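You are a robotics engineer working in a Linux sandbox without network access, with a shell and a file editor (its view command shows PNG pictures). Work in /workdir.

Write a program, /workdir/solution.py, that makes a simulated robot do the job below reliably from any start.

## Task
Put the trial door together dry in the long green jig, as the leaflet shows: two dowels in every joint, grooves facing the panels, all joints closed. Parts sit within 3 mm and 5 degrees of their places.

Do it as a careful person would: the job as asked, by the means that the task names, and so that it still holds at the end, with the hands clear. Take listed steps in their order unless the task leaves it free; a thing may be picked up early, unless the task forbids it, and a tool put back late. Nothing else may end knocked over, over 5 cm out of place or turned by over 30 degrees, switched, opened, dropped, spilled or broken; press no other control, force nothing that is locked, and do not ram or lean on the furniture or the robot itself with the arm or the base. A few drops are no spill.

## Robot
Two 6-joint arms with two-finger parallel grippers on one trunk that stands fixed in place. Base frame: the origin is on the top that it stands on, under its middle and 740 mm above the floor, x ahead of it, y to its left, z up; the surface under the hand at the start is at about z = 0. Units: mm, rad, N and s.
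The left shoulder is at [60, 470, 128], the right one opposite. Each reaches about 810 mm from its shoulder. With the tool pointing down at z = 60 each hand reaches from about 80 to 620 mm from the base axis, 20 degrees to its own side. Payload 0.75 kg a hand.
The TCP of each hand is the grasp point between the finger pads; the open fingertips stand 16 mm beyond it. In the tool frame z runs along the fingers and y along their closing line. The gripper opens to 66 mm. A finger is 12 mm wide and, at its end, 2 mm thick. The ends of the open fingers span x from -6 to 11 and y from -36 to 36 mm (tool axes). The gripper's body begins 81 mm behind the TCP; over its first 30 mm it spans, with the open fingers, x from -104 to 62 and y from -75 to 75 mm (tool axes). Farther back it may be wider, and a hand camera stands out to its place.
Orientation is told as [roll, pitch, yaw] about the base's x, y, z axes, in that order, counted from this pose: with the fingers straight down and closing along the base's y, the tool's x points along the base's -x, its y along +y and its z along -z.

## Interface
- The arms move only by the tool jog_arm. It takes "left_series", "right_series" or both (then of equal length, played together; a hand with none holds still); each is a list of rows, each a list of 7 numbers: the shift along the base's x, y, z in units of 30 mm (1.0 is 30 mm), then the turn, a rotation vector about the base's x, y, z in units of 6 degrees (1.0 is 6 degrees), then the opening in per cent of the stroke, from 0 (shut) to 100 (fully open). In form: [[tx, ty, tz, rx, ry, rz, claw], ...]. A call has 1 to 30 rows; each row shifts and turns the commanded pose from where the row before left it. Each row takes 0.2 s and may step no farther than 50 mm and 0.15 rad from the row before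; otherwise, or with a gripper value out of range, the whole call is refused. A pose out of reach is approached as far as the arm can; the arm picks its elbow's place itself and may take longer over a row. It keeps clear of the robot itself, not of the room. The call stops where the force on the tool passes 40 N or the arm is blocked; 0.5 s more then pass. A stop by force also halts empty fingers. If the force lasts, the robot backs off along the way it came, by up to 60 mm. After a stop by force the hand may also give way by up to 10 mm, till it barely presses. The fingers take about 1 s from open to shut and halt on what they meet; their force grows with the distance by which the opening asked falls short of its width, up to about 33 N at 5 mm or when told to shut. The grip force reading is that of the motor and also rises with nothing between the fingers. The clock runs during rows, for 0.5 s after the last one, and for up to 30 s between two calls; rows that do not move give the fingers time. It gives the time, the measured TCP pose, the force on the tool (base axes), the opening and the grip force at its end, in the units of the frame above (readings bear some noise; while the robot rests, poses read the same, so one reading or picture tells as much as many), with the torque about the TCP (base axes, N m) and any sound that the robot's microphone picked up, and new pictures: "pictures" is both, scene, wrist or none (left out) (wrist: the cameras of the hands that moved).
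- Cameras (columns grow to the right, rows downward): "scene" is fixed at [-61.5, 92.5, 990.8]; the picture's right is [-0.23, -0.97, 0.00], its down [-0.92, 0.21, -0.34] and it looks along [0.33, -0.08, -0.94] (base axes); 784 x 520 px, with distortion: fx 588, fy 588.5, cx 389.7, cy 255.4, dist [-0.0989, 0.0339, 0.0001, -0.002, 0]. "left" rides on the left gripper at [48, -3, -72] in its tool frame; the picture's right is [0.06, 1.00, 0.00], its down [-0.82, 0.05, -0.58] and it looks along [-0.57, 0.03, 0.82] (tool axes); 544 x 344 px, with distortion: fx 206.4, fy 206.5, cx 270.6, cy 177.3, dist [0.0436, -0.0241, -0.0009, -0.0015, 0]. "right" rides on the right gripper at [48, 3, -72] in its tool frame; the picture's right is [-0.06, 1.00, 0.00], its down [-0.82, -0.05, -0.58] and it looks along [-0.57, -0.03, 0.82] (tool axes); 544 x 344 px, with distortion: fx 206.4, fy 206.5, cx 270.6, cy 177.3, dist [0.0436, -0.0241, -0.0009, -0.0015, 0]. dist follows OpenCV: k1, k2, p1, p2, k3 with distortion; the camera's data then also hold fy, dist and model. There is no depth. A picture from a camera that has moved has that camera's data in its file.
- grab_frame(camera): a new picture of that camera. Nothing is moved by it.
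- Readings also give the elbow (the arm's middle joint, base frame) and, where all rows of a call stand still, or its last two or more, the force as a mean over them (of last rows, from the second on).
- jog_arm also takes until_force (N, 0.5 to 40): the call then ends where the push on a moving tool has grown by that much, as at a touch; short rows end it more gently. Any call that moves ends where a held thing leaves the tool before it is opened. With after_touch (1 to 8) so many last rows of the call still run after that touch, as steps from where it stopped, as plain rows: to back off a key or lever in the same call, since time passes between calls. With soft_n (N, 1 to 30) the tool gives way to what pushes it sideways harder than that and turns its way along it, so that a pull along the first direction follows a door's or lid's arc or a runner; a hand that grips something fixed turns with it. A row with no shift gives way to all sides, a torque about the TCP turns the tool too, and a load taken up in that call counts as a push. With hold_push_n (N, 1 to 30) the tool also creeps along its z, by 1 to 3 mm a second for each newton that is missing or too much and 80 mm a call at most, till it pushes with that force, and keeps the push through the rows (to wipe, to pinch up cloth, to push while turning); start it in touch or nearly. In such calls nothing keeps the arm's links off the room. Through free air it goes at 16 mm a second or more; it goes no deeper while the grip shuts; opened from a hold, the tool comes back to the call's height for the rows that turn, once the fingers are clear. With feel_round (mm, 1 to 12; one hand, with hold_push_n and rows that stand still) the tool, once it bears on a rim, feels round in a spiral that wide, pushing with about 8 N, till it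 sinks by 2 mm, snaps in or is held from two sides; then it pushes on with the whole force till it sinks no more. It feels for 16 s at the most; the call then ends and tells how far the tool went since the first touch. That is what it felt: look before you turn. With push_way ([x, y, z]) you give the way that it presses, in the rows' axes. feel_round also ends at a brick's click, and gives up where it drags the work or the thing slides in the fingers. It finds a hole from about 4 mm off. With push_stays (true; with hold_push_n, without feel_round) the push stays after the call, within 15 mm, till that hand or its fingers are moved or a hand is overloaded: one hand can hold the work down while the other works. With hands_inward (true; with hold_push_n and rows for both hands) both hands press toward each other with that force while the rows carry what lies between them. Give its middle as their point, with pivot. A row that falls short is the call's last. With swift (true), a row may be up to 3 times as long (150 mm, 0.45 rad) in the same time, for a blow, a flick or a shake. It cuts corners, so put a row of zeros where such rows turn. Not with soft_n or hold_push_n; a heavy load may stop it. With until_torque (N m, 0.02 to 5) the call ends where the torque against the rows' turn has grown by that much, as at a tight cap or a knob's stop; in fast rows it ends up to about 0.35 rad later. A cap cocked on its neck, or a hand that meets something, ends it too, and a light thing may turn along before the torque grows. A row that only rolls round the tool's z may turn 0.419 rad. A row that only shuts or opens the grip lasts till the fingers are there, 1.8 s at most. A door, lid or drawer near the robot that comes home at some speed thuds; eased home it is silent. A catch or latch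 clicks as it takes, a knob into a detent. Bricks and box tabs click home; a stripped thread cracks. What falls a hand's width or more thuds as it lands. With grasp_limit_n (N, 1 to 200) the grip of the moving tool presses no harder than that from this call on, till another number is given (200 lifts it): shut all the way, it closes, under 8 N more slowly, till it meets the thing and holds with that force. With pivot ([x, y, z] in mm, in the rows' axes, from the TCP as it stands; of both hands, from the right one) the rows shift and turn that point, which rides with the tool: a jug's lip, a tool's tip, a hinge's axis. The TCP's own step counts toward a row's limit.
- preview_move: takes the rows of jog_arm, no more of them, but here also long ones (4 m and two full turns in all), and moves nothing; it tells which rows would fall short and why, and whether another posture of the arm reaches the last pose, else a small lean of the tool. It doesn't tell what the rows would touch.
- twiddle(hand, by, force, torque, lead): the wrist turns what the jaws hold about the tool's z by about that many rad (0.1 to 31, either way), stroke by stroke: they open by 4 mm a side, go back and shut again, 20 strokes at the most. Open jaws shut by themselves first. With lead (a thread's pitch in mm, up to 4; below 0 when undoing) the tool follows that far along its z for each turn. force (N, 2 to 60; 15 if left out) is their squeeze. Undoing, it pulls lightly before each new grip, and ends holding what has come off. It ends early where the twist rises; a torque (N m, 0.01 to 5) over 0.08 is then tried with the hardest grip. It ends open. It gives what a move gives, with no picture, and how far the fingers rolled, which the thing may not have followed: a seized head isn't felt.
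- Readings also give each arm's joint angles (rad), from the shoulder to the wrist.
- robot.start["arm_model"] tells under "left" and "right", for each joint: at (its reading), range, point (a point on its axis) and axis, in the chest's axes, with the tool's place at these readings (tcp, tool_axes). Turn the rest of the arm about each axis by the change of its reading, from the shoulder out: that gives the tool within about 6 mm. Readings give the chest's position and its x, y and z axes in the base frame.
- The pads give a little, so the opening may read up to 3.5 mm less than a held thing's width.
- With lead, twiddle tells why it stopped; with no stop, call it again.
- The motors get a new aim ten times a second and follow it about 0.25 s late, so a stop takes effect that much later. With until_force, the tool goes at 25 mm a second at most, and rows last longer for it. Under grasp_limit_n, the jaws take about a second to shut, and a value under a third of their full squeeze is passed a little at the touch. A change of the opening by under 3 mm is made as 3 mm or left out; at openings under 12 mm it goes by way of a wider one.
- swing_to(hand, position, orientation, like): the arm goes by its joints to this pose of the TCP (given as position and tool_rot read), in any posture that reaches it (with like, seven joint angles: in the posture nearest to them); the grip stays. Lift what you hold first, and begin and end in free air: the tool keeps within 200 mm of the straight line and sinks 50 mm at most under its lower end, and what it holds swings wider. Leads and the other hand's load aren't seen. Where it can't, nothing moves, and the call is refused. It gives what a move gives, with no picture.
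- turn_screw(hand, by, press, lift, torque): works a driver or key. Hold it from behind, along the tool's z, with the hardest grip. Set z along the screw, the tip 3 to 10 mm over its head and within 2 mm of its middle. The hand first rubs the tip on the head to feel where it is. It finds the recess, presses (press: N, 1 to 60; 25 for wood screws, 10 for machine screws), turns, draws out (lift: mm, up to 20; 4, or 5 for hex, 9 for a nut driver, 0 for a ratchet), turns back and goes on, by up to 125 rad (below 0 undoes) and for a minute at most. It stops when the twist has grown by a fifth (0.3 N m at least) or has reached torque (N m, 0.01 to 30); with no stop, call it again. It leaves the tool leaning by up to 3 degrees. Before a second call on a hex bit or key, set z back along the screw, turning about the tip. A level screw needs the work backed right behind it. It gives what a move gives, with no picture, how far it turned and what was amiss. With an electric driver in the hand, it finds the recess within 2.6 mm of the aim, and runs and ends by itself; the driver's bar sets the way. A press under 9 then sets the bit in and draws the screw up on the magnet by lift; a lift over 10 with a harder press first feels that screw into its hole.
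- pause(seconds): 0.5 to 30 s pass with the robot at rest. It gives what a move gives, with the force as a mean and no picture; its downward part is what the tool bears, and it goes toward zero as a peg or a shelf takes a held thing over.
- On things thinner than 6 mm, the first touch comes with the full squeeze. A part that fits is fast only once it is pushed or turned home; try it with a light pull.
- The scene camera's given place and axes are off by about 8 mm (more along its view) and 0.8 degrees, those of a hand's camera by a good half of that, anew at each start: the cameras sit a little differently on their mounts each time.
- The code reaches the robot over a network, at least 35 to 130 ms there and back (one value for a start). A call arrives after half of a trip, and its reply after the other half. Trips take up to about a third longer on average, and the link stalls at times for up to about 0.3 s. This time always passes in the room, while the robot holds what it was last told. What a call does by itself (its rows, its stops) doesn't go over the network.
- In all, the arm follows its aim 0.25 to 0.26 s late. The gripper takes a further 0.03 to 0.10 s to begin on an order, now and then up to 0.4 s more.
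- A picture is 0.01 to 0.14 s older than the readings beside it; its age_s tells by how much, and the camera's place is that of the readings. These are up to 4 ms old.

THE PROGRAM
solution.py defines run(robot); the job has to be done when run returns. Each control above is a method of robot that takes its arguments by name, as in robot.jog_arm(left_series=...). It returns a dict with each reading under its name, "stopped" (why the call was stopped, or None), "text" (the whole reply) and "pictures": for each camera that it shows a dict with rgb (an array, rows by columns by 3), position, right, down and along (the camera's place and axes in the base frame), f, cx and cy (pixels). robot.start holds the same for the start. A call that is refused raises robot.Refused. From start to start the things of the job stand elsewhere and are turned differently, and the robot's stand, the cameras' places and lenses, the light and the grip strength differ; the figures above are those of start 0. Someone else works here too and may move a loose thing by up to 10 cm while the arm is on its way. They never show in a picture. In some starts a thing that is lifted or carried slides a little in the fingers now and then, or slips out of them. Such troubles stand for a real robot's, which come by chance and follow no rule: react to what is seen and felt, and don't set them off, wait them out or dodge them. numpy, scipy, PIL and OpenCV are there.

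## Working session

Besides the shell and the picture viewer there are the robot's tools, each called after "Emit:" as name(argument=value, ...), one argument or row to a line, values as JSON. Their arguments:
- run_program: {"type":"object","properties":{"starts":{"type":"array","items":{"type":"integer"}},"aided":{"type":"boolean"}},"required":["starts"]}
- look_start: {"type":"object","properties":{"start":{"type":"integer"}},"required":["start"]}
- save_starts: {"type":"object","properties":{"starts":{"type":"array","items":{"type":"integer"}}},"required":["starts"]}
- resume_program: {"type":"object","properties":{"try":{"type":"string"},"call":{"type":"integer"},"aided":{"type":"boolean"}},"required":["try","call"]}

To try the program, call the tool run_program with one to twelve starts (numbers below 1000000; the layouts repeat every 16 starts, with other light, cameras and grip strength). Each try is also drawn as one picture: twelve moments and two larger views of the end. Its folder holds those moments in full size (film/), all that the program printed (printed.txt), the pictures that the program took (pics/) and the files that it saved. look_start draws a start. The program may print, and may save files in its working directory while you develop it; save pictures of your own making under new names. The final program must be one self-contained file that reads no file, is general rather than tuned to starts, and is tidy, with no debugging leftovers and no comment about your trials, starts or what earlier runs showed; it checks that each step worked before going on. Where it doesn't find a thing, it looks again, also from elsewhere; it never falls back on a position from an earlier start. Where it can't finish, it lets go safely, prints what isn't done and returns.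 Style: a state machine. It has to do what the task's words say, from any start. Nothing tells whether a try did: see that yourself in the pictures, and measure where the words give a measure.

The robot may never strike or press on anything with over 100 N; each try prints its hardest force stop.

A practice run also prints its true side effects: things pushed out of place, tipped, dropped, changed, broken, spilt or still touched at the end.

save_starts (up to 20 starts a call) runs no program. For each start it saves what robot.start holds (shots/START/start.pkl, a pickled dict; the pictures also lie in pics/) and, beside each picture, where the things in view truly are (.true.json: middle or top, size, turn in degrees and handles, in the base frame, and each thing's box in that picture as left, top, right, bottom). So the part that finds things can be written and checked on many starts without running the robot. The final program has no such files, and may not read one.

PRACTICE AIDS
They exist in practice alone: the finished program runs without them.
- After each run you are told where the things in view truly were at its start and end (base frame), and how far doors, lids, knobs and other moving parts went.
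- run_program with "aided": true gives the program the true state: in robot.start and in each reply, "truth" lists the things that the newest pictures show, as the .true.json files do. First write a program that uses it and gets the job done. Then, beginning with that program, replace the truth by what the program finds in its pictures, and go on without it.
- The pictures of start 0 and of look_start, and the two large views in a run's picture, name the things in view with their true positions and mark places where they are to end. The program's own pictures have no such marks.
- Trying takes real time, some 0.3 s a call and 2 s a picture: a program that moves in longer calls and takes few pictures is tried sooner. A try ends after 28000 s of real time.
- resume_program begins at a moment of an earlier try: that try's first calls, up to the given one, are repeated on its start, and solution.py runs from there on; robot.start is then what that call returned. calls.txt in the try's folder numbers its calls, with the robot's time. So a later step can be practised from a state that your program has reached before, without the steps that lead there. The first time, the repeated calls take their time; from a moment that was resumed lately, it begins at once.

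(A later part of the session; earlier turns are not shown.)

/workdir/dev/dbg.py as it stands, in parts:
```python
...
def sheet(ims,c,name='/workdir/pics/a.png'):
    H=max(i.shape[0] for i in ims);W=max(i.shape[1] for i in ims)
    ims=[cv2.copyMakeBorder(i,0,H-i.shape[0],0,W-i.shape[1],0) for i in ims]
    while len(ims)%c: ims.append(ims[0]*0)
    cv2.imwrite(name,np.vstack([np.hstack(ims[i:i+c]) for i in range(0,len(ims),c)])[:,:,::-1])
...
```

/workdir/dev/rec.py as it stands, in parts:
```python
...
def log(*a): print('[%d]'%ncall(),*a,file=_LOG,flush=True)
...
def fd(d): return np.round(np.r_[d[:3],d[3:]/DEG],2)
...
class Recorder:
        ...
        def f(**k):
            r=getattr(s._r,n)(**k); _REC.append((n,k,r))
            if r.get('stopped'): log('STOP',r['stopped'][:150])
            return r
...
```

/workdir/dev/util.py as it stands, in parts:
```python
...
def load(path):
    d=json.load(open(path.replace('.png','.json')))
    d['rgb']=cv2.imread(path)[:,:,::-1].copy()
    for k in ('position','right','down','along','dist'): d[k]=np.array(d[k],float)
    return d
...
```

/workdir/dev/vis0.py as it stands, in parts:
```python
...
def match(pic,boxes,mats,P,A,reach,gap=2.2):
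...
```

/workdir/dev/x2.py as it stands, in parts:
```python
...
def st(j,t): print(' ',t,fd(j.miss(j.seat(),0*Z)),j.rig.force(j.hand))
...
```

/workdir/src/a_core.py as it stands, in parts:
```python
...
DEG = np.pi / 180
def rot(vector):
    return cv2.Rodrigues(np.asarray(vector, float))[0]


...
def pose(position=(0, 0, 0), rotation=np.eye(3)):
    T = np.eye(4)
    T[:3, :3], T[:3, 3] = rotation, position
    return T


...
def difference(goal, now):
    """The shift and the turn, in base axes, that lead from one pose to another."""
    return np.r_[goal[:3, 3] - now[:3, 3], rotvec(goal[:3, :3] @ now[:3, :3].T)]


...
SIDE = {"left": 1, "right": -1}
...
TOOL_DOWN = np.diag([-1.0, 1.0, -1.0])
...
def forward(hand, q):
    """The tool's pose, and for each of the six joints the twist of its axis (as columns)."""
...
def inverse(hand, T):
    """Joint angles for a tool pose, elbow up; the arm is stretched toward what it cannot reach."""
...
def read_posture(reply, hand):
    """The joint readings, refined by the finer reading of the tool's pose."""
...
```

View /workdir/runs/019_start6/film.png

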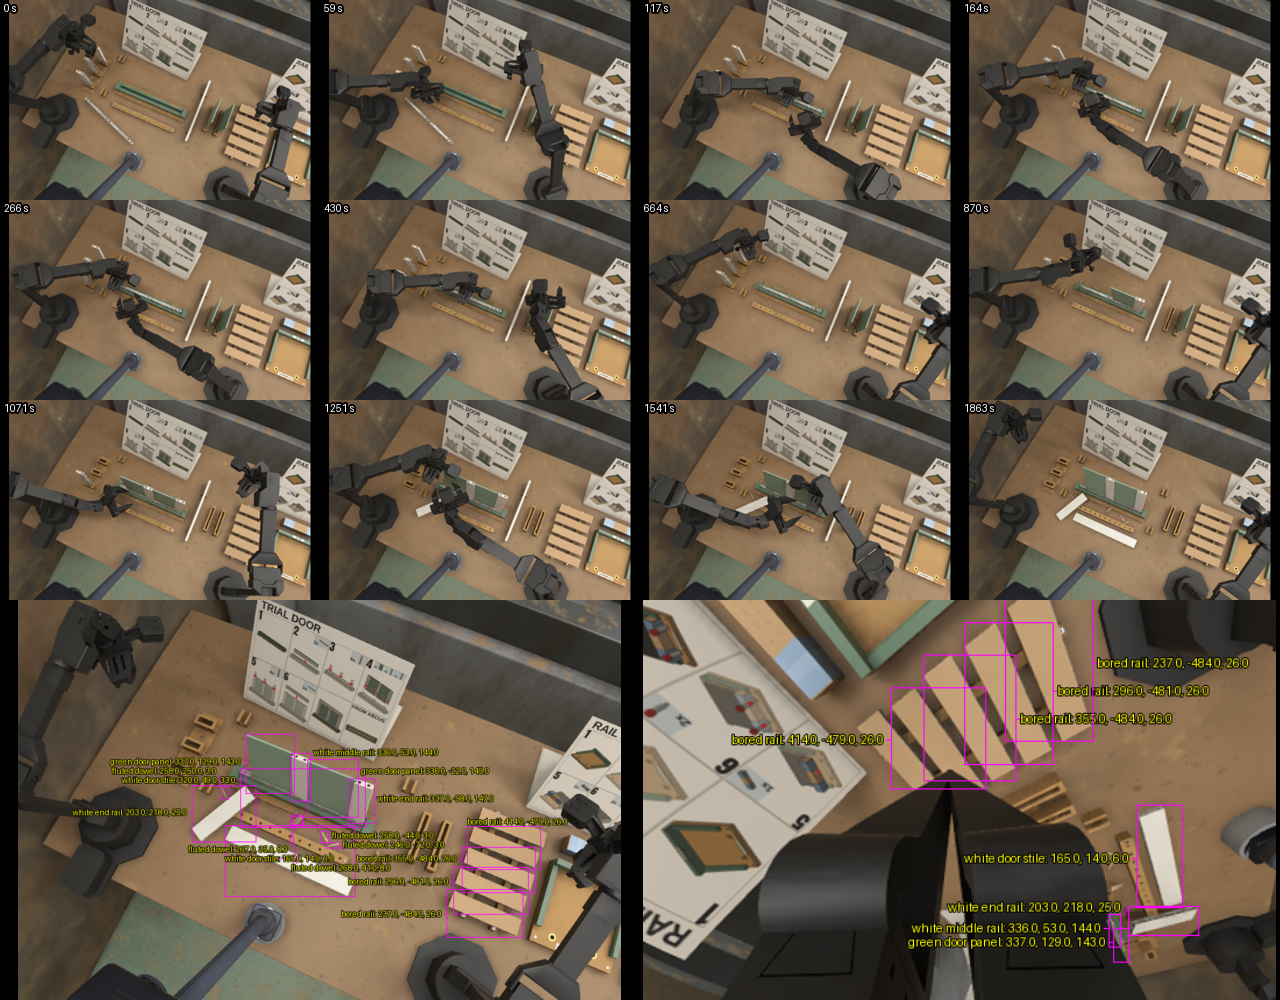

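```bash
cd /workdir
cat > dev/sid.py <<'E'
exec(open('/workdir/dev/dbg.py').read())
import re
def calls(name):
    R=pickle.load(open(f'/workdir/runs/{name}/rec.pkl','rb')); st={}
    for l in open(f'/workdir/runs/{name}/log.txt'):
        m=re.match(r'\[(\d+)\] CHECKPOINT (\w+) (.*) t=',l)
        if m: st[int(m[1])]=(m[2],m[3])
    aim={}; last=R[0][2]; out=[]; s=('','')
    for i,(n,k,r) in enumerate(R):
        if n=='swing_to': aim[k['hand']]=pose(k['position'],Rotation.from_euler('xyz',k['orientation']).as_matrix()@TOOL_DOWN)
        if n=='jog_arm':
            for h in SIDE:
                if h+'_series' in k and h in aim:
                    C=[inverse(h,aim[h])]
                    for row in k[h+'_series']:
                        aim[h]=pose(aim[h][:3,3]+np.array(row[:3])*30,rot(np.array(row[3:6])*6*DEG)@aim[h][:3,:3]); C.append(inverse(h,aim[h]))
                    if r['stopped'] or 'out of reach' in r['text'] or 'hold_push_n' in k: del aim[h]; continue
                    out.append(dict(i=i,h=h,C=np.array(C)/DEG,q0=read_posture(last,h)/DEG,q1=read_posture(r,h)/DEG,s=s,F=np.r_[r[h+'_ft_force'],r[h+'_ft_torque']],mean=r.get(h+'_mean force'),t=r['time_s'],
                       later=next((read_posture(x[2],h)/DEG if h+'_series' not in x[1] and x[1].get('hand')!=h else None for x in R[i+1:] if 'time_s' in x[2]),None)))
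        if 'time_s' in r: last=r
        s=st.get(i,s)
    return out
if __name__=='__main__':
    D={n:calls(n) for n in sys.argv[1:]}; pickle.dump(D,open('/tmp/sid.pkl','wb'))
E
python3 dev/sid.py 019_start{1,2,3,5,6}; cat > /tmp/t.py <<'E'
import pickle,numpy as np
np.set_printoptions(precision=2,suppress=True,linewidth=200,sign=' ',floatmode='fixed')
D=pickle.load(open('/tmp/sid.pkl','rb'))
for c in D['019_start6']:
    if c['h']=='left' and (196<c['i']<212 or 394<c['i']<411 or 138<c['i']<146): print(c['i'],c['s'][0][:5],'%2d'%len(c['C']),'dc',np.clip(c['C'][-1]-c['C'][max(len(c['C'])-5,0)],-9,9),'dq',np.clip(c['q1']-c['q0'],-9,9),'lead',c['C'][-1]-c['q1'])
L=np.array([c['later']-c['q1'] for v in D.values() for c in v if c['later'] is not None and c['s'][0] in('align','release','press')]); print(len(L),np.abs(L).mean(0),np.percentile(np.abs(L),95,0))
E
python3 /tmp/t.py
```

```text
140 align  3 dc [ 0.00  0.00 -0.00  0.00 -0.00  0.00] dq [ 0.00  0.00  0.00  0.00  0.00  0.00] lead [-0.09 -0.14 -0.73  0.05 -0.29 -0.19]
141 align  3 dc [ 0.00 -0.00  0.00  0.00 -0.00 -0.00] dq [ 0.00  0.00  0.00  0.00  0.00  0.00] lead [-0.09 -0.14 -0.73  0.05 -0.29 -0.19]
142 align  3 dc [ 0.00  0.00 -0.00  0.00  0.00  0.00] dq [ 0.00  0.00  0.00  0.00  0.00  0.00] lead [-0.09 -0.14 -0.73  0.05 -0.29 -0.19]
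143 align  3 dc [ 0.00 -0.00  0.00  0.00  0.00  0.00] dq [ 0.00  0.00  0.00  0.00  0.00  0.00] lead [-0.09 -0.14 -0.73  0.05 -0.29 -0.19]
144 align  3 dc [ 0.00  0.00 -0.00  0.00  0.00  0.00] dq [ 0.00  0.00  0.00  0.00  0.00  0.00] lead [-0.09 -0.14 -0.73  0.05 -0.29 -0.19]
198 align  3 dc [ 0.00 -0.10  0.00  0.00  0.00 -0.00] dq [-0.00 -0.03 -0.04  0.00 -0.05 -0.00] lead [-0.09 -3.13 -0.14 -0.09 -0.42 -0.33]
199 align  3 dc [-0.00  0.02 -0.00 -0.00 -0.00 -0.00] dq [-0.00  0.03 -0.05  0.00  0.03 -0.00] lead [-0.09 -3.13 -0.09 -0.09 -0.45 -0.33]
200 align  3 dc [ 0.00  0.00  0.00  0.00  0.00  0.00] dq [ 0.00  0.00  0.00  0.00  0.00  0.00] lead [-0.09 -3.13 -0.09 -0.09 -0.45 -0.33]
201 align  3 dc [ 0.00  0.00  0.00  0.00  0.00  0.00] dq [ 0.00  0.00  0.00  0.00  0.00  0.00] lead [-0.09 -3.13 -0.09 -0.09 -0.45 -0.33]
202 align  3 dc [ 0.00  0.00  0.00  0.00  0.00  0.00] dq [ 0.00 -0.01 -0.00 -0.00  0.01 -0.00] lead [-0.09 -3.12 -0.08 -0.09 -0.45 -0.33]
205 align  3 dc [ 0.00 -0.04  0.00  0.00  0.00  0.00] dq [ 0.02 -0.12 -0.01 -0.02  0.04  0.01] lead [-0.10 -3.04 -0.07 -0.08 -0.49 -0.35]
206 align  3 dc [ 0.00  0.00 -0.00 -0.00  0.00  0.00] dq [ 0.00  0.00  0.00  0.00  0.00  0.00] lead [-0.10 -3.04 -0.07 -0.08 -0.49 -0.35]
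207 align  3 dc [ 0.00  0.00  0.00  0.00  0.00  0.00] dq [ 0.00  0.00  0.00  0.00  0.00  0.00] lead [-0.10 -3.04 -0.07 -0.08 -0.49 -0.35]
208 align  3 dc [-0.00 -0.00  0.00  0.00  0.00 -0.00] dq [ 0.00  0.00  0.00  0.00  0.00  0.00] lead [-0.10 -3.04 -0.07 -0.08 -0.49 -0.35]
209 align  3 dc [ 0.00  0.00  0.00  0.00  0.00  0.00] dq [ 0.00  0.00  0.00  0.00  0.00  0.00] lead [-0.10 -3.04 -0.07 -0.08 -0.49 -0.35]
395 carry 31 dc [ 8.15  3.54 -5.79 -2.39 -3.08  8.16] dq [ 9.00  9.00 -9.00 -9.00 -9.00  9.00] lead [ 0.40 -0.70 -0.45  0.11 -0.69  0.00]
396 carry  2 dc [ 0.00  0.00  0.00  0.00  0.00  0.00] dq [ 0.00  0.03 -0.01  0.00 -0.02 -0.00] lead [ 0.40 -0.73 -0.44  0.11 -0.67  0.01]
401 align  4 dc [ 0.00  0.88  0.00  0.66 -0.45 -0.00] dq [ 0.06  0.57  0.05  0.75 -1.01 -0.39] lead [ 0.33 -0.43 -0.48  0.03 -0.10  0.39]
402 align  4 dc [ 0.00 -0.00  0.00 -0.78  0.00  0.93] dq [ 0.01  0.24 -0.04 -0.73  0.19  1.19] lead [ 0.33 -0.68 -0.45 -0.02 -0.30  0.14]
403 align  3 dc [ 0.00  0.00  0.00  0.59  0.00 -1.43] dq [ 0.01  0.00  0.00  0.54  0.05 -1.36] lead [ 0.31 -0.68 -0.45  0.03 -0.35  0.07]
404 align  3 dc [ 0.00 -0.00  0.00 -0.29 -0.00  0.00] dq [-0.01 -0.00  0.00  0.02 -0.14 -0.10] lead [ 0.32 -0.68 -0.45 -0.27 -0.21  0.17]
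405 align  3 dc [ 0.00  0.00  0.00 -0.27 -0.00  0.79] dq [ 0.01 -0.02  0.02 -0.49 -0.02  0.53] lead [ 0.31 -0.66 -0.47 -0.06 -0.18  0.44]
408 align  3 dc [ 0.00  0.00  0.00  0.47  0.00  0.00] dq [-0.02  0.01 -0.02  0.16  0.07  0.10] lead [ 0.32 -0.67 -0.45  0.25 -0.25  0.33]
55 [ 0.01  0.01  0.02  0.01  0.02  0.01] [ 0.04  0.03  0.07  0.06  0.07  0.04]
```

```bash
cd /workdir && cat > dev/plot.py <<'E'
import cv2,numpy as np
def panel(sets,xl,yl,title,W=300,H=240):
    im=np.full((H,W,3),255,np.uint8); f=lambda x,y:(int((x-xl[0])/(xl[1]-xl[0])*(W-1)),int((yl[1]-y)/(yl[1]-yl[0])*(H-1)))
    cv2.line(im,f(xl[0],0),f(xl[1],0),(200,)*3); cv2.line(im,f(0,yl[0]),f(0,yl[1]),(200,)*3)
    for (x,y),c in zip(sets,((255,0,0),(0,0,255),(0,160,0),(0,0,0),(255,0,255),(0,180,180))):
        for a,b in zip(x,y): cv2.circle(im,f(np.clip(a,*xl),np.clip(b,*yl)),1,c,-1)
    cv2.putText(im,'%s x%s y%s'%(title,xl,yl),(2,12),0,.38,(0,0,0)); cv2.rectangle(im,(0,0),(W-1,H-1),(0,0,0)); return im
E
cat > /tmp/t.py <<'E'
exec(open('/workdir/dev/dbg.py').read()); exec(open('/workdir/dev/plot.py').read())
D=pickle.load(open('/tmp/sid.pkl','rb')); ims=[]
for n in ('019_start6','019_start1','019_start2'):
  for j in range(6):
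    S=[]
    for states in (('align',),('grasp','reach','carry')):
        cs=[c for c in D[n] if c['h']=='left' and c['s'][0] in states and c['i']<700]
        S.append((np.arcsinh(np.array([c['q1'][j]-c['q0'][j] for c in cs])*3),[c['C'][-1,j]-c['q1'][j] for c in cs]))
    ims.append(panel(S,(-5,5),[(-1,1),(-4,2),(-2,1),(-1,1),(-1,1),(-1,1)][j],'q%d'%(j+1),260,260))
sheet(ims,6)
E
python3 /tmp/t.py
```

```text
(no output)
```

View /workdir/pics/a.png

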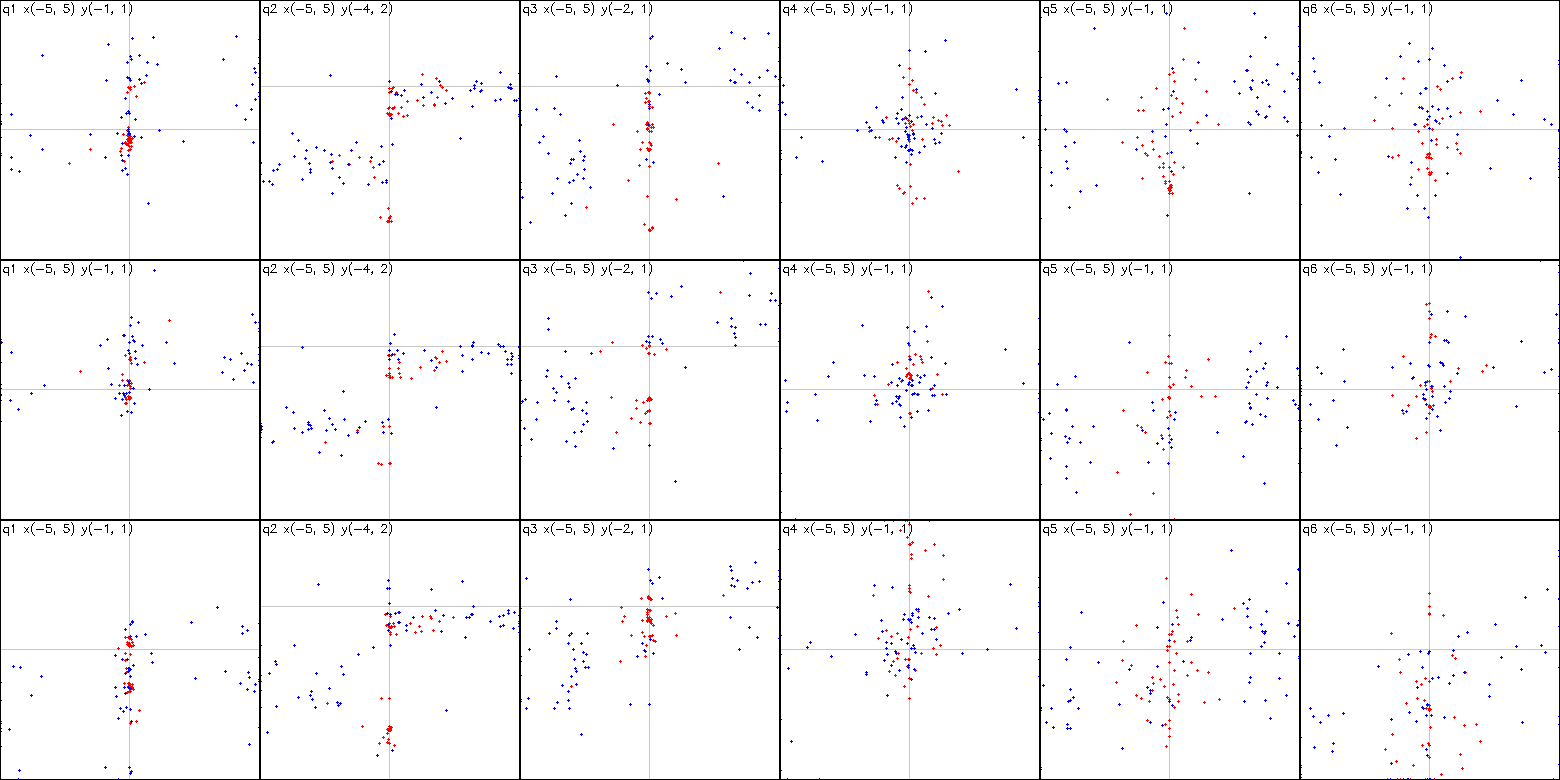

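```bash
cd /workdir && cat > /tmp/t.py <<'E'
exec(open('/workdir/dev/dbg.py').read()); exec(open('/workdir/dev/plot.py').read())
D=pickle.load(open('/tmp/sid.pkl','rb')); ims=[]
def last_dir(c,j):
    C=c['C'][:,j]; th=[.5,2.6,1.6,.6,.8,.6][j]
    for k in range(len(C)-2,-1,-1):
        if abs(C[-1]-C[k])>th: 
            s=np.sign(C[-1]-C[k]); return s if (s*(C[k:]-C[-1])).max()<0.02 and abs(c['q1'][j]-c['q0'][j])>.15 else 0
    return 0
for n,mode in (('019_start6',0),('019_start2',0),('019_start6',1),('019_start2',1)):
  for j in (0,1,2,4,5):
    cs=[c for c in D[n] if c['h']=='left' and c['s'][0] in ('align','grasp','reach','carry','survey')]; S=[]
    for s in (1,-1):
        k=[c for c in cs if last_dir(c,j)==s]; S.append(([c['q1'][j] if mode else c['i'] for c in k],[c['C'][-1,j]-c['q1'][j] for c in k]))
    a=S[0][0]+S[1][0]; ims.append(panel(S,(int(min(a)),int(max(a))),[(-1,1),(-4,1),(-2,1),(-1,1),(-1,1),(-1,1)][j],'q%d'%(j+1),310,220))
sheet(ims,5)
E
sed -i 's/,1,c,-1)/,2,c,-1)/' dev/plot.py; python3 /tmp/t.py; sed -n '44,46p' runs/019_start6/calls.txt | cut -c1-300
```

```text
44 88.4 s grab_frame
45 88.8 s grab_frame
46 90.3 s jog_arm
```

View /workdir/pics/a.png

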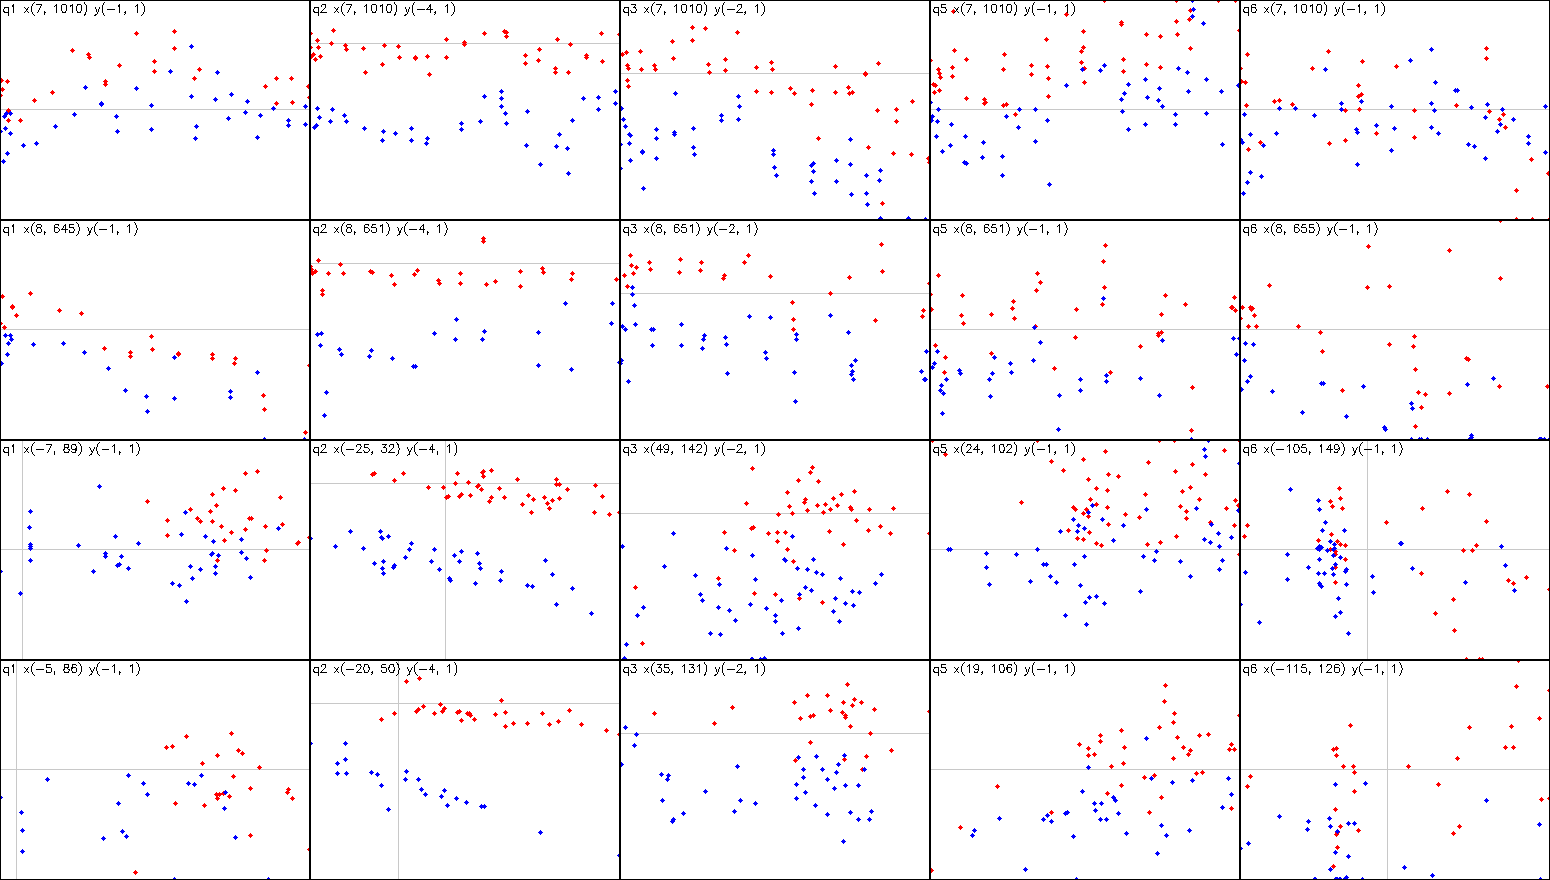

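```bash
cd /workdir && cat > /tmp/t.py <<'E'
__name__='x'; src=open('/workdir/dev/sid.py').read()
def last_dir(c,j):
    C=c['C'][:,j]; th=[.5,2.6,1.6,.6,.8,.6][j]
    for k in range(len(C)-2,-1,-1):
        if abs(C[-1]-C[k])>th: 
            s=np.sign(C[-1]-C[k]); return s if (s*(C[k:]-C[-1])).max()<0.02 and abs(c['q1'][j]-c['q0'][j])>.15 else 0
    return 0
for name,code in (('none','row'),('r2','np.round(row,2)'),('r3','np.round(row,3)'),('mm.1','np.r_[np.round(np.array(row[:3])*30,1)/30,np.round(np.array(row[3:6])*6*DEG,3)/6/DEG]')):
    exec(src.replace("for row in k[h+'_series']:\n","for row in k[h+'_series']:\n                        row="+code+"\n"))
    for n in ('019_start6','019_start2'):
        cs=[c for c in calls(n) if c['h']=='left' and c['s'][0] in ('align','grasp','reach','carry','survey')]
        print(name,n,np.array([[np.std([c['C'][-1,j]-c['q1'][j] for c in cs if last_dir(c,j)==s]) for s in (1,-1)] for j in range(6)]).mean(1))
R=pickle.load(open(f'/workdir/runs/019_start6/rec.pkl','rb')); print(R[46][1]); print(R[46][2]['text'])
E
python3 /tmp/t.py
```

```text
none 019_start6 [0.21 0.36 0.49 0.25 0.35 0.38]
none 019_start2 [0.31 0.42 0.32 0.55 0.3  0.43]
r2 019_start6 [0.51 0.57 0.73 2.32 0.96 2.54]
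r2 019_start2 [0.49 0.88 0.99 2.15 1.28 1.61]
r3 019_start6 [0.21 0.35 0.41 0.23 0.31 0.35]
r3 019_start2 [0.28 0.4  0.3  0.52 0.27 0.45]
mm.1 019_start6 [0.64 0.72 0.95 3.03 1.23 2.33]
mm.1 019_start2 [0.31 0.4  0.36 1.73 0.44 1.18]
{'left_series': [[-0.021485297924184958, -0.06735662270608292, -0.08506518594401105, -0.0611300858417182, 0.05255855354726271, 0.01259752336583581, 0.0], [-0.005182012934257804, -0.02664036797413066, -0.08853653479245907, -0.0013576979577069122, 0.02964665774497125, 0.004319886854981243, 0.0], [-0.00559874555072876, -0.025955204754321195, -0.08944733538508085, -0.000613872758129961, 0.030099406078143907, 0.004577226030198234, 0.0], [0.0, 0.0, 0.0, 0.0, 0.0, 0.0, 0.0]]}
time_s: 90.3
left_position: [319.5, 43.4, 87.2]
left_tool_rot: [0.019, 0.008, -1.532]
left_ft_force: [-5.4, 9.1, -1.8]
left_ft_torque: [0.16, 0.07, -0.01]
left_grip_width: 11.2
left_gripper_force: 27.1
left_joint angles: [1.033, 0.546, 0.0, 1.25, -0.021, 1.346, -0.496]
left_elbow: [166.0, 293.0, 354.0]
right_position: [238.7, -24.7, 105.7]
right_tool_rot: [0.023, -1.033, 0.808]
right_ft_force: [-1.8, -6.0, 0.2]
right_ft_torque: [0.02, -0.05, -0.02]
right_grip_width: 66.0
right_gripper_force: 0.0
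right_joint angles: [1.374, 0.161, 0.0, 2.169, -1.868, 0.478, 2.215]
right_elbow: [81.1, -365.0, 415.0]
left joints allow a turn about the tool's z of: [2.443, -3.491]
chest position: [0.2, -0.1, 127.8]
chest axes: [[1.0, 0.0, 0.0], [0.0, 1.0, 0.0], [0.0, 0.0, 1.0]]
```

```bash
cd /workdir && cat > /tmp/t.py <<'E'
__name__='x'; src=open('/workdir/dev/sid.py').read()
def last_dir(c,j):
    C=c['C'][:,j]; th=[.5,2.6,1.6,.6,.8,.6][j]
    for k in range(len(C)-2,-1,-1):
        if abs(C[-1]-C[k])>th: 
            s=np.sign(C[-1]-C[k]); return s if (s*(C[k:]-C[-1])).max()<0.02 and abs(c['q1'][j]-c['q0'][j])>.15 else 0
    return 0
def rnd(T,a=1,b=3): return pose(np.round(T[:3,3],a),Rotation.from_euler('xyz',np.round(Rotation.from_matrix(T[:3,:3]@TOOL_DOWN).as_euler('xyz'),b)).as_matrix()@TOOL_DOWN)
loop="for row in k[h+'_series']:\n"; ind=' '*24
for name,code in (('r3',loop+ind+'row=np.round(row,3)\n'),('row',loop+ind+'aim[h]=rnd(aim[h])\n'),('r3row',loop+ind+'row=np.round(row,3); aim[h]=rnd(aim[h])\n'),('r3call','aim[h]=rnd(aim[h])\n'+' '*20+loop+ind+'row=np.round(row,3)\n')):
    exec(src.replace(loop,code))
    for n in ('019_start6','019_start2'):
        cs=[c for c in calls(n) if c['h']=='left' and c['s'][0] in ('align','grasp','reach','carry','survey')]
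        print(name,n,np.array([[np.std([c['C'][-1,j]-c['q1'][j] for c in cs if last_dir(c,j)==s]) for s in (1,-1)] for j in range(6)]).mean(1))
        if name=='r3':
            d=np.array([fd(difference(forward('left',c['C'][-1]*DEG)[0],forward('left',c['q1']*DEG)[0])) for c in cs])
            for k in range(0,len(d),40): print('    ',cs[k]['i'],d[k:k+40].mean(0))
E
python3 /tmp/t.py
```

```text
r3 019_start6 [0.21 0.35 0.41 0.23 0.31 0.35]
     7 [ 1.51 -1.78  6.6  -0.87 -0.54 -0.06]
     125 [ 1.83 -2.19 13.65 -1.7  -0.97 -0.13]
     254 [-2.09 -1.44  9.37 -0.72 -1.02 -0.09]
     562 [-0.18 -1.44 11.17 -1.24 -1.17 -0.08]
     768 [-1.47  0.56 17.   -1.54 -1.06 -0.18]
     955 [-2.53  0.73 12.41 -0.57 -1.07 -0.16]
r3 019_start2 [0.28 0.4  0.3  0.52 0.27 0.45]
     8 [ 0.37 -1.85  9.09 -1.16 -0.85 -0.13]
     97 [ 0.97 -0.55  7.81 -0.93 -0.63 -0.31]
     368 [-0.65  3.35 20.13 -1.79 -1.29 -0.41]
     552 [ 1.95  3.68  9.   -0.99 -0.88 -0.51]
row 019_start6 [0.56 0.85 1.06 2.5  1.49 2.26]
row 019_start2 [0.16 0.41 0.55 1.16 0.6  0.87]
r3row 019_start6 [0.55 0.81 1.06 2.65 1.37 2.24]
r3row 019_start2 [0.2  0.35 0.54 0.84 0.65 0.76]
r3call 019_start6 [0.27 0.38 0.63 0.59 0.52 0.62]
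r3call 019_start2 [0.33 0.46 0.45 0.64 0.57 0.55]
```

```bash
cd /workdir && ls -la src dev && wc -l src/*.py
```

```text
dev:
total 152
drwxr-xr-x 2 agent agent 4096 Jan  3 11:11 .
drwxr-xr-x 8 agent agent 4096 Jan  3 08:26 ..
-rw-r--r-- 1 agent agent 3215 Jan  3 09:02 dbg.py
-rw-r--r-- 1 agent agent  642 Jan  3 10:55 dow.py
-rw-r--r-- 1 agent agent  980 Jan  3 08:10 e1.py
-rw-r--r-- 1 agent agent 1596 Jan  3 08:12 e2.py
-rw-r--r-- 1 agent agent  925 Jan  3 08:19 e3.py
-rw-r--r-- 1 agent agent  806 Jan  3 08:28 e4.py
-rw-r--r-- 1 agent agent  381 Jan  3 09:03 ed.py
-rw-r--r-- 1 agent agent  895 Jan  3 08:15 f1.py
-rw-r--r-- 1 agent agent 3716 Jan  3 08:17 f2.py
-rw-r--r-- 1 agent agent  302 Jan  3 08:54 go.py
-rw-r--r-- 1 agent agent  655 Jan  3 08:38 jt.py
-rw-r--r-- 1 agent agent 1100 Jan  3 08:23 kin0.py
-rw-r--r-- 1 agent agent 1439 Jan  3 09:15 lead.py
-rwxr-xr-x 1 agent agent  124 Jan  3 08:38 lg
-rw-r--r-- 1 agent agent 2125 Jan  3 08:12 lib0.py
-rwxr-xr-x 1 agent agent  253 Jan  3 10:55 lr
-rw-r--r-- 1 agent agent  528 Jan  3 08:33 mk.py
-rw-r--r-- 1 agent agent 1607 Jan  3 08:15 model0.py
-rw-r--r-- 1 agent agent  573 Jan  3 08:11 mont.py
-rw-r--r-- 1 agent agent 1111 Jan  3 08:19 ov.py
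-rw-r--r-- 1 agent agent  580 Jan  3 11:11 plot.py
-rw-r--r-- 1 agent agent 2125 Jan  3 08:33 rec.py
-rw-r--r-- 1 agent agent  640 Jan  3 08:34 sh.py
-rw-r--r-- 1 agent agent 1492 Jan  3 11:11 sid.py
-rw-r--r-- 1 agent agent 1424 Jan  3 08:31 t_find.py
-rw-r--r-- 1 agent agent 2720 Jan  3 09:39 t_plan.py
-rw-r--r-- 1 agent agent  849 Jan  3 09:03 t_survey.py
-rwxr-xr-x 1 agent agent  123 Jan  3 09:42 tp
-rw-r--r-- 1 agent agent 1425 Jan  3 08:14 util.py
-rw-r--r-- 1 agent agent 7361 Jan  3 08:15 vis0.py
-rw-r--r-- 1 agent agent 2534 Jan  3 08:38 x0.py
-rw-r--r-- 1 agent agent 2282 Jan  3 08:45 x1.py
-rw-r--r-- 1 agent agent 2344 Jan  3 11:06 x2.py
-rw-r--r-- 1 agent agent 1510 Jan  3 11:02 x2lib.py
-rw-r--r-- 1 agent agent  761 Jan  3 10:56 z.py

src:
total 96
drwxr-xr-x 2 agent agent  4096 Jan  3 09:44 .
drwxr-xr-x 8 agent agent  4096 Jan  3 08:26 ..
-rw-r--r-- 1 agent agent  5352 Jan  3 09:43 a_core.py
-rw-r--r-- 1 agent agent  8207 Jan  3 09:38 b_shapes.py
-rw-r--r-- 1 agent agent 19635 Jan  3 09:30 c_vision.py
-rw-r--r-- 1 agent agent  4497 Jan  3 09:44 d_find.py
-rw-r--r-- 1 agent agent 12839 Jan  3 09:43 e_motion.py
-rw-r--r-- 1 agent agent 23840 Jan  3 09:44 f_job.py
  151 src/a_core.py
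  157 src/b_shapes.py
  374 src/c_vision.py
   82 src/d_find.py
  243 src/e_motion.py
  430 src/f_job.py
 1437 total
```

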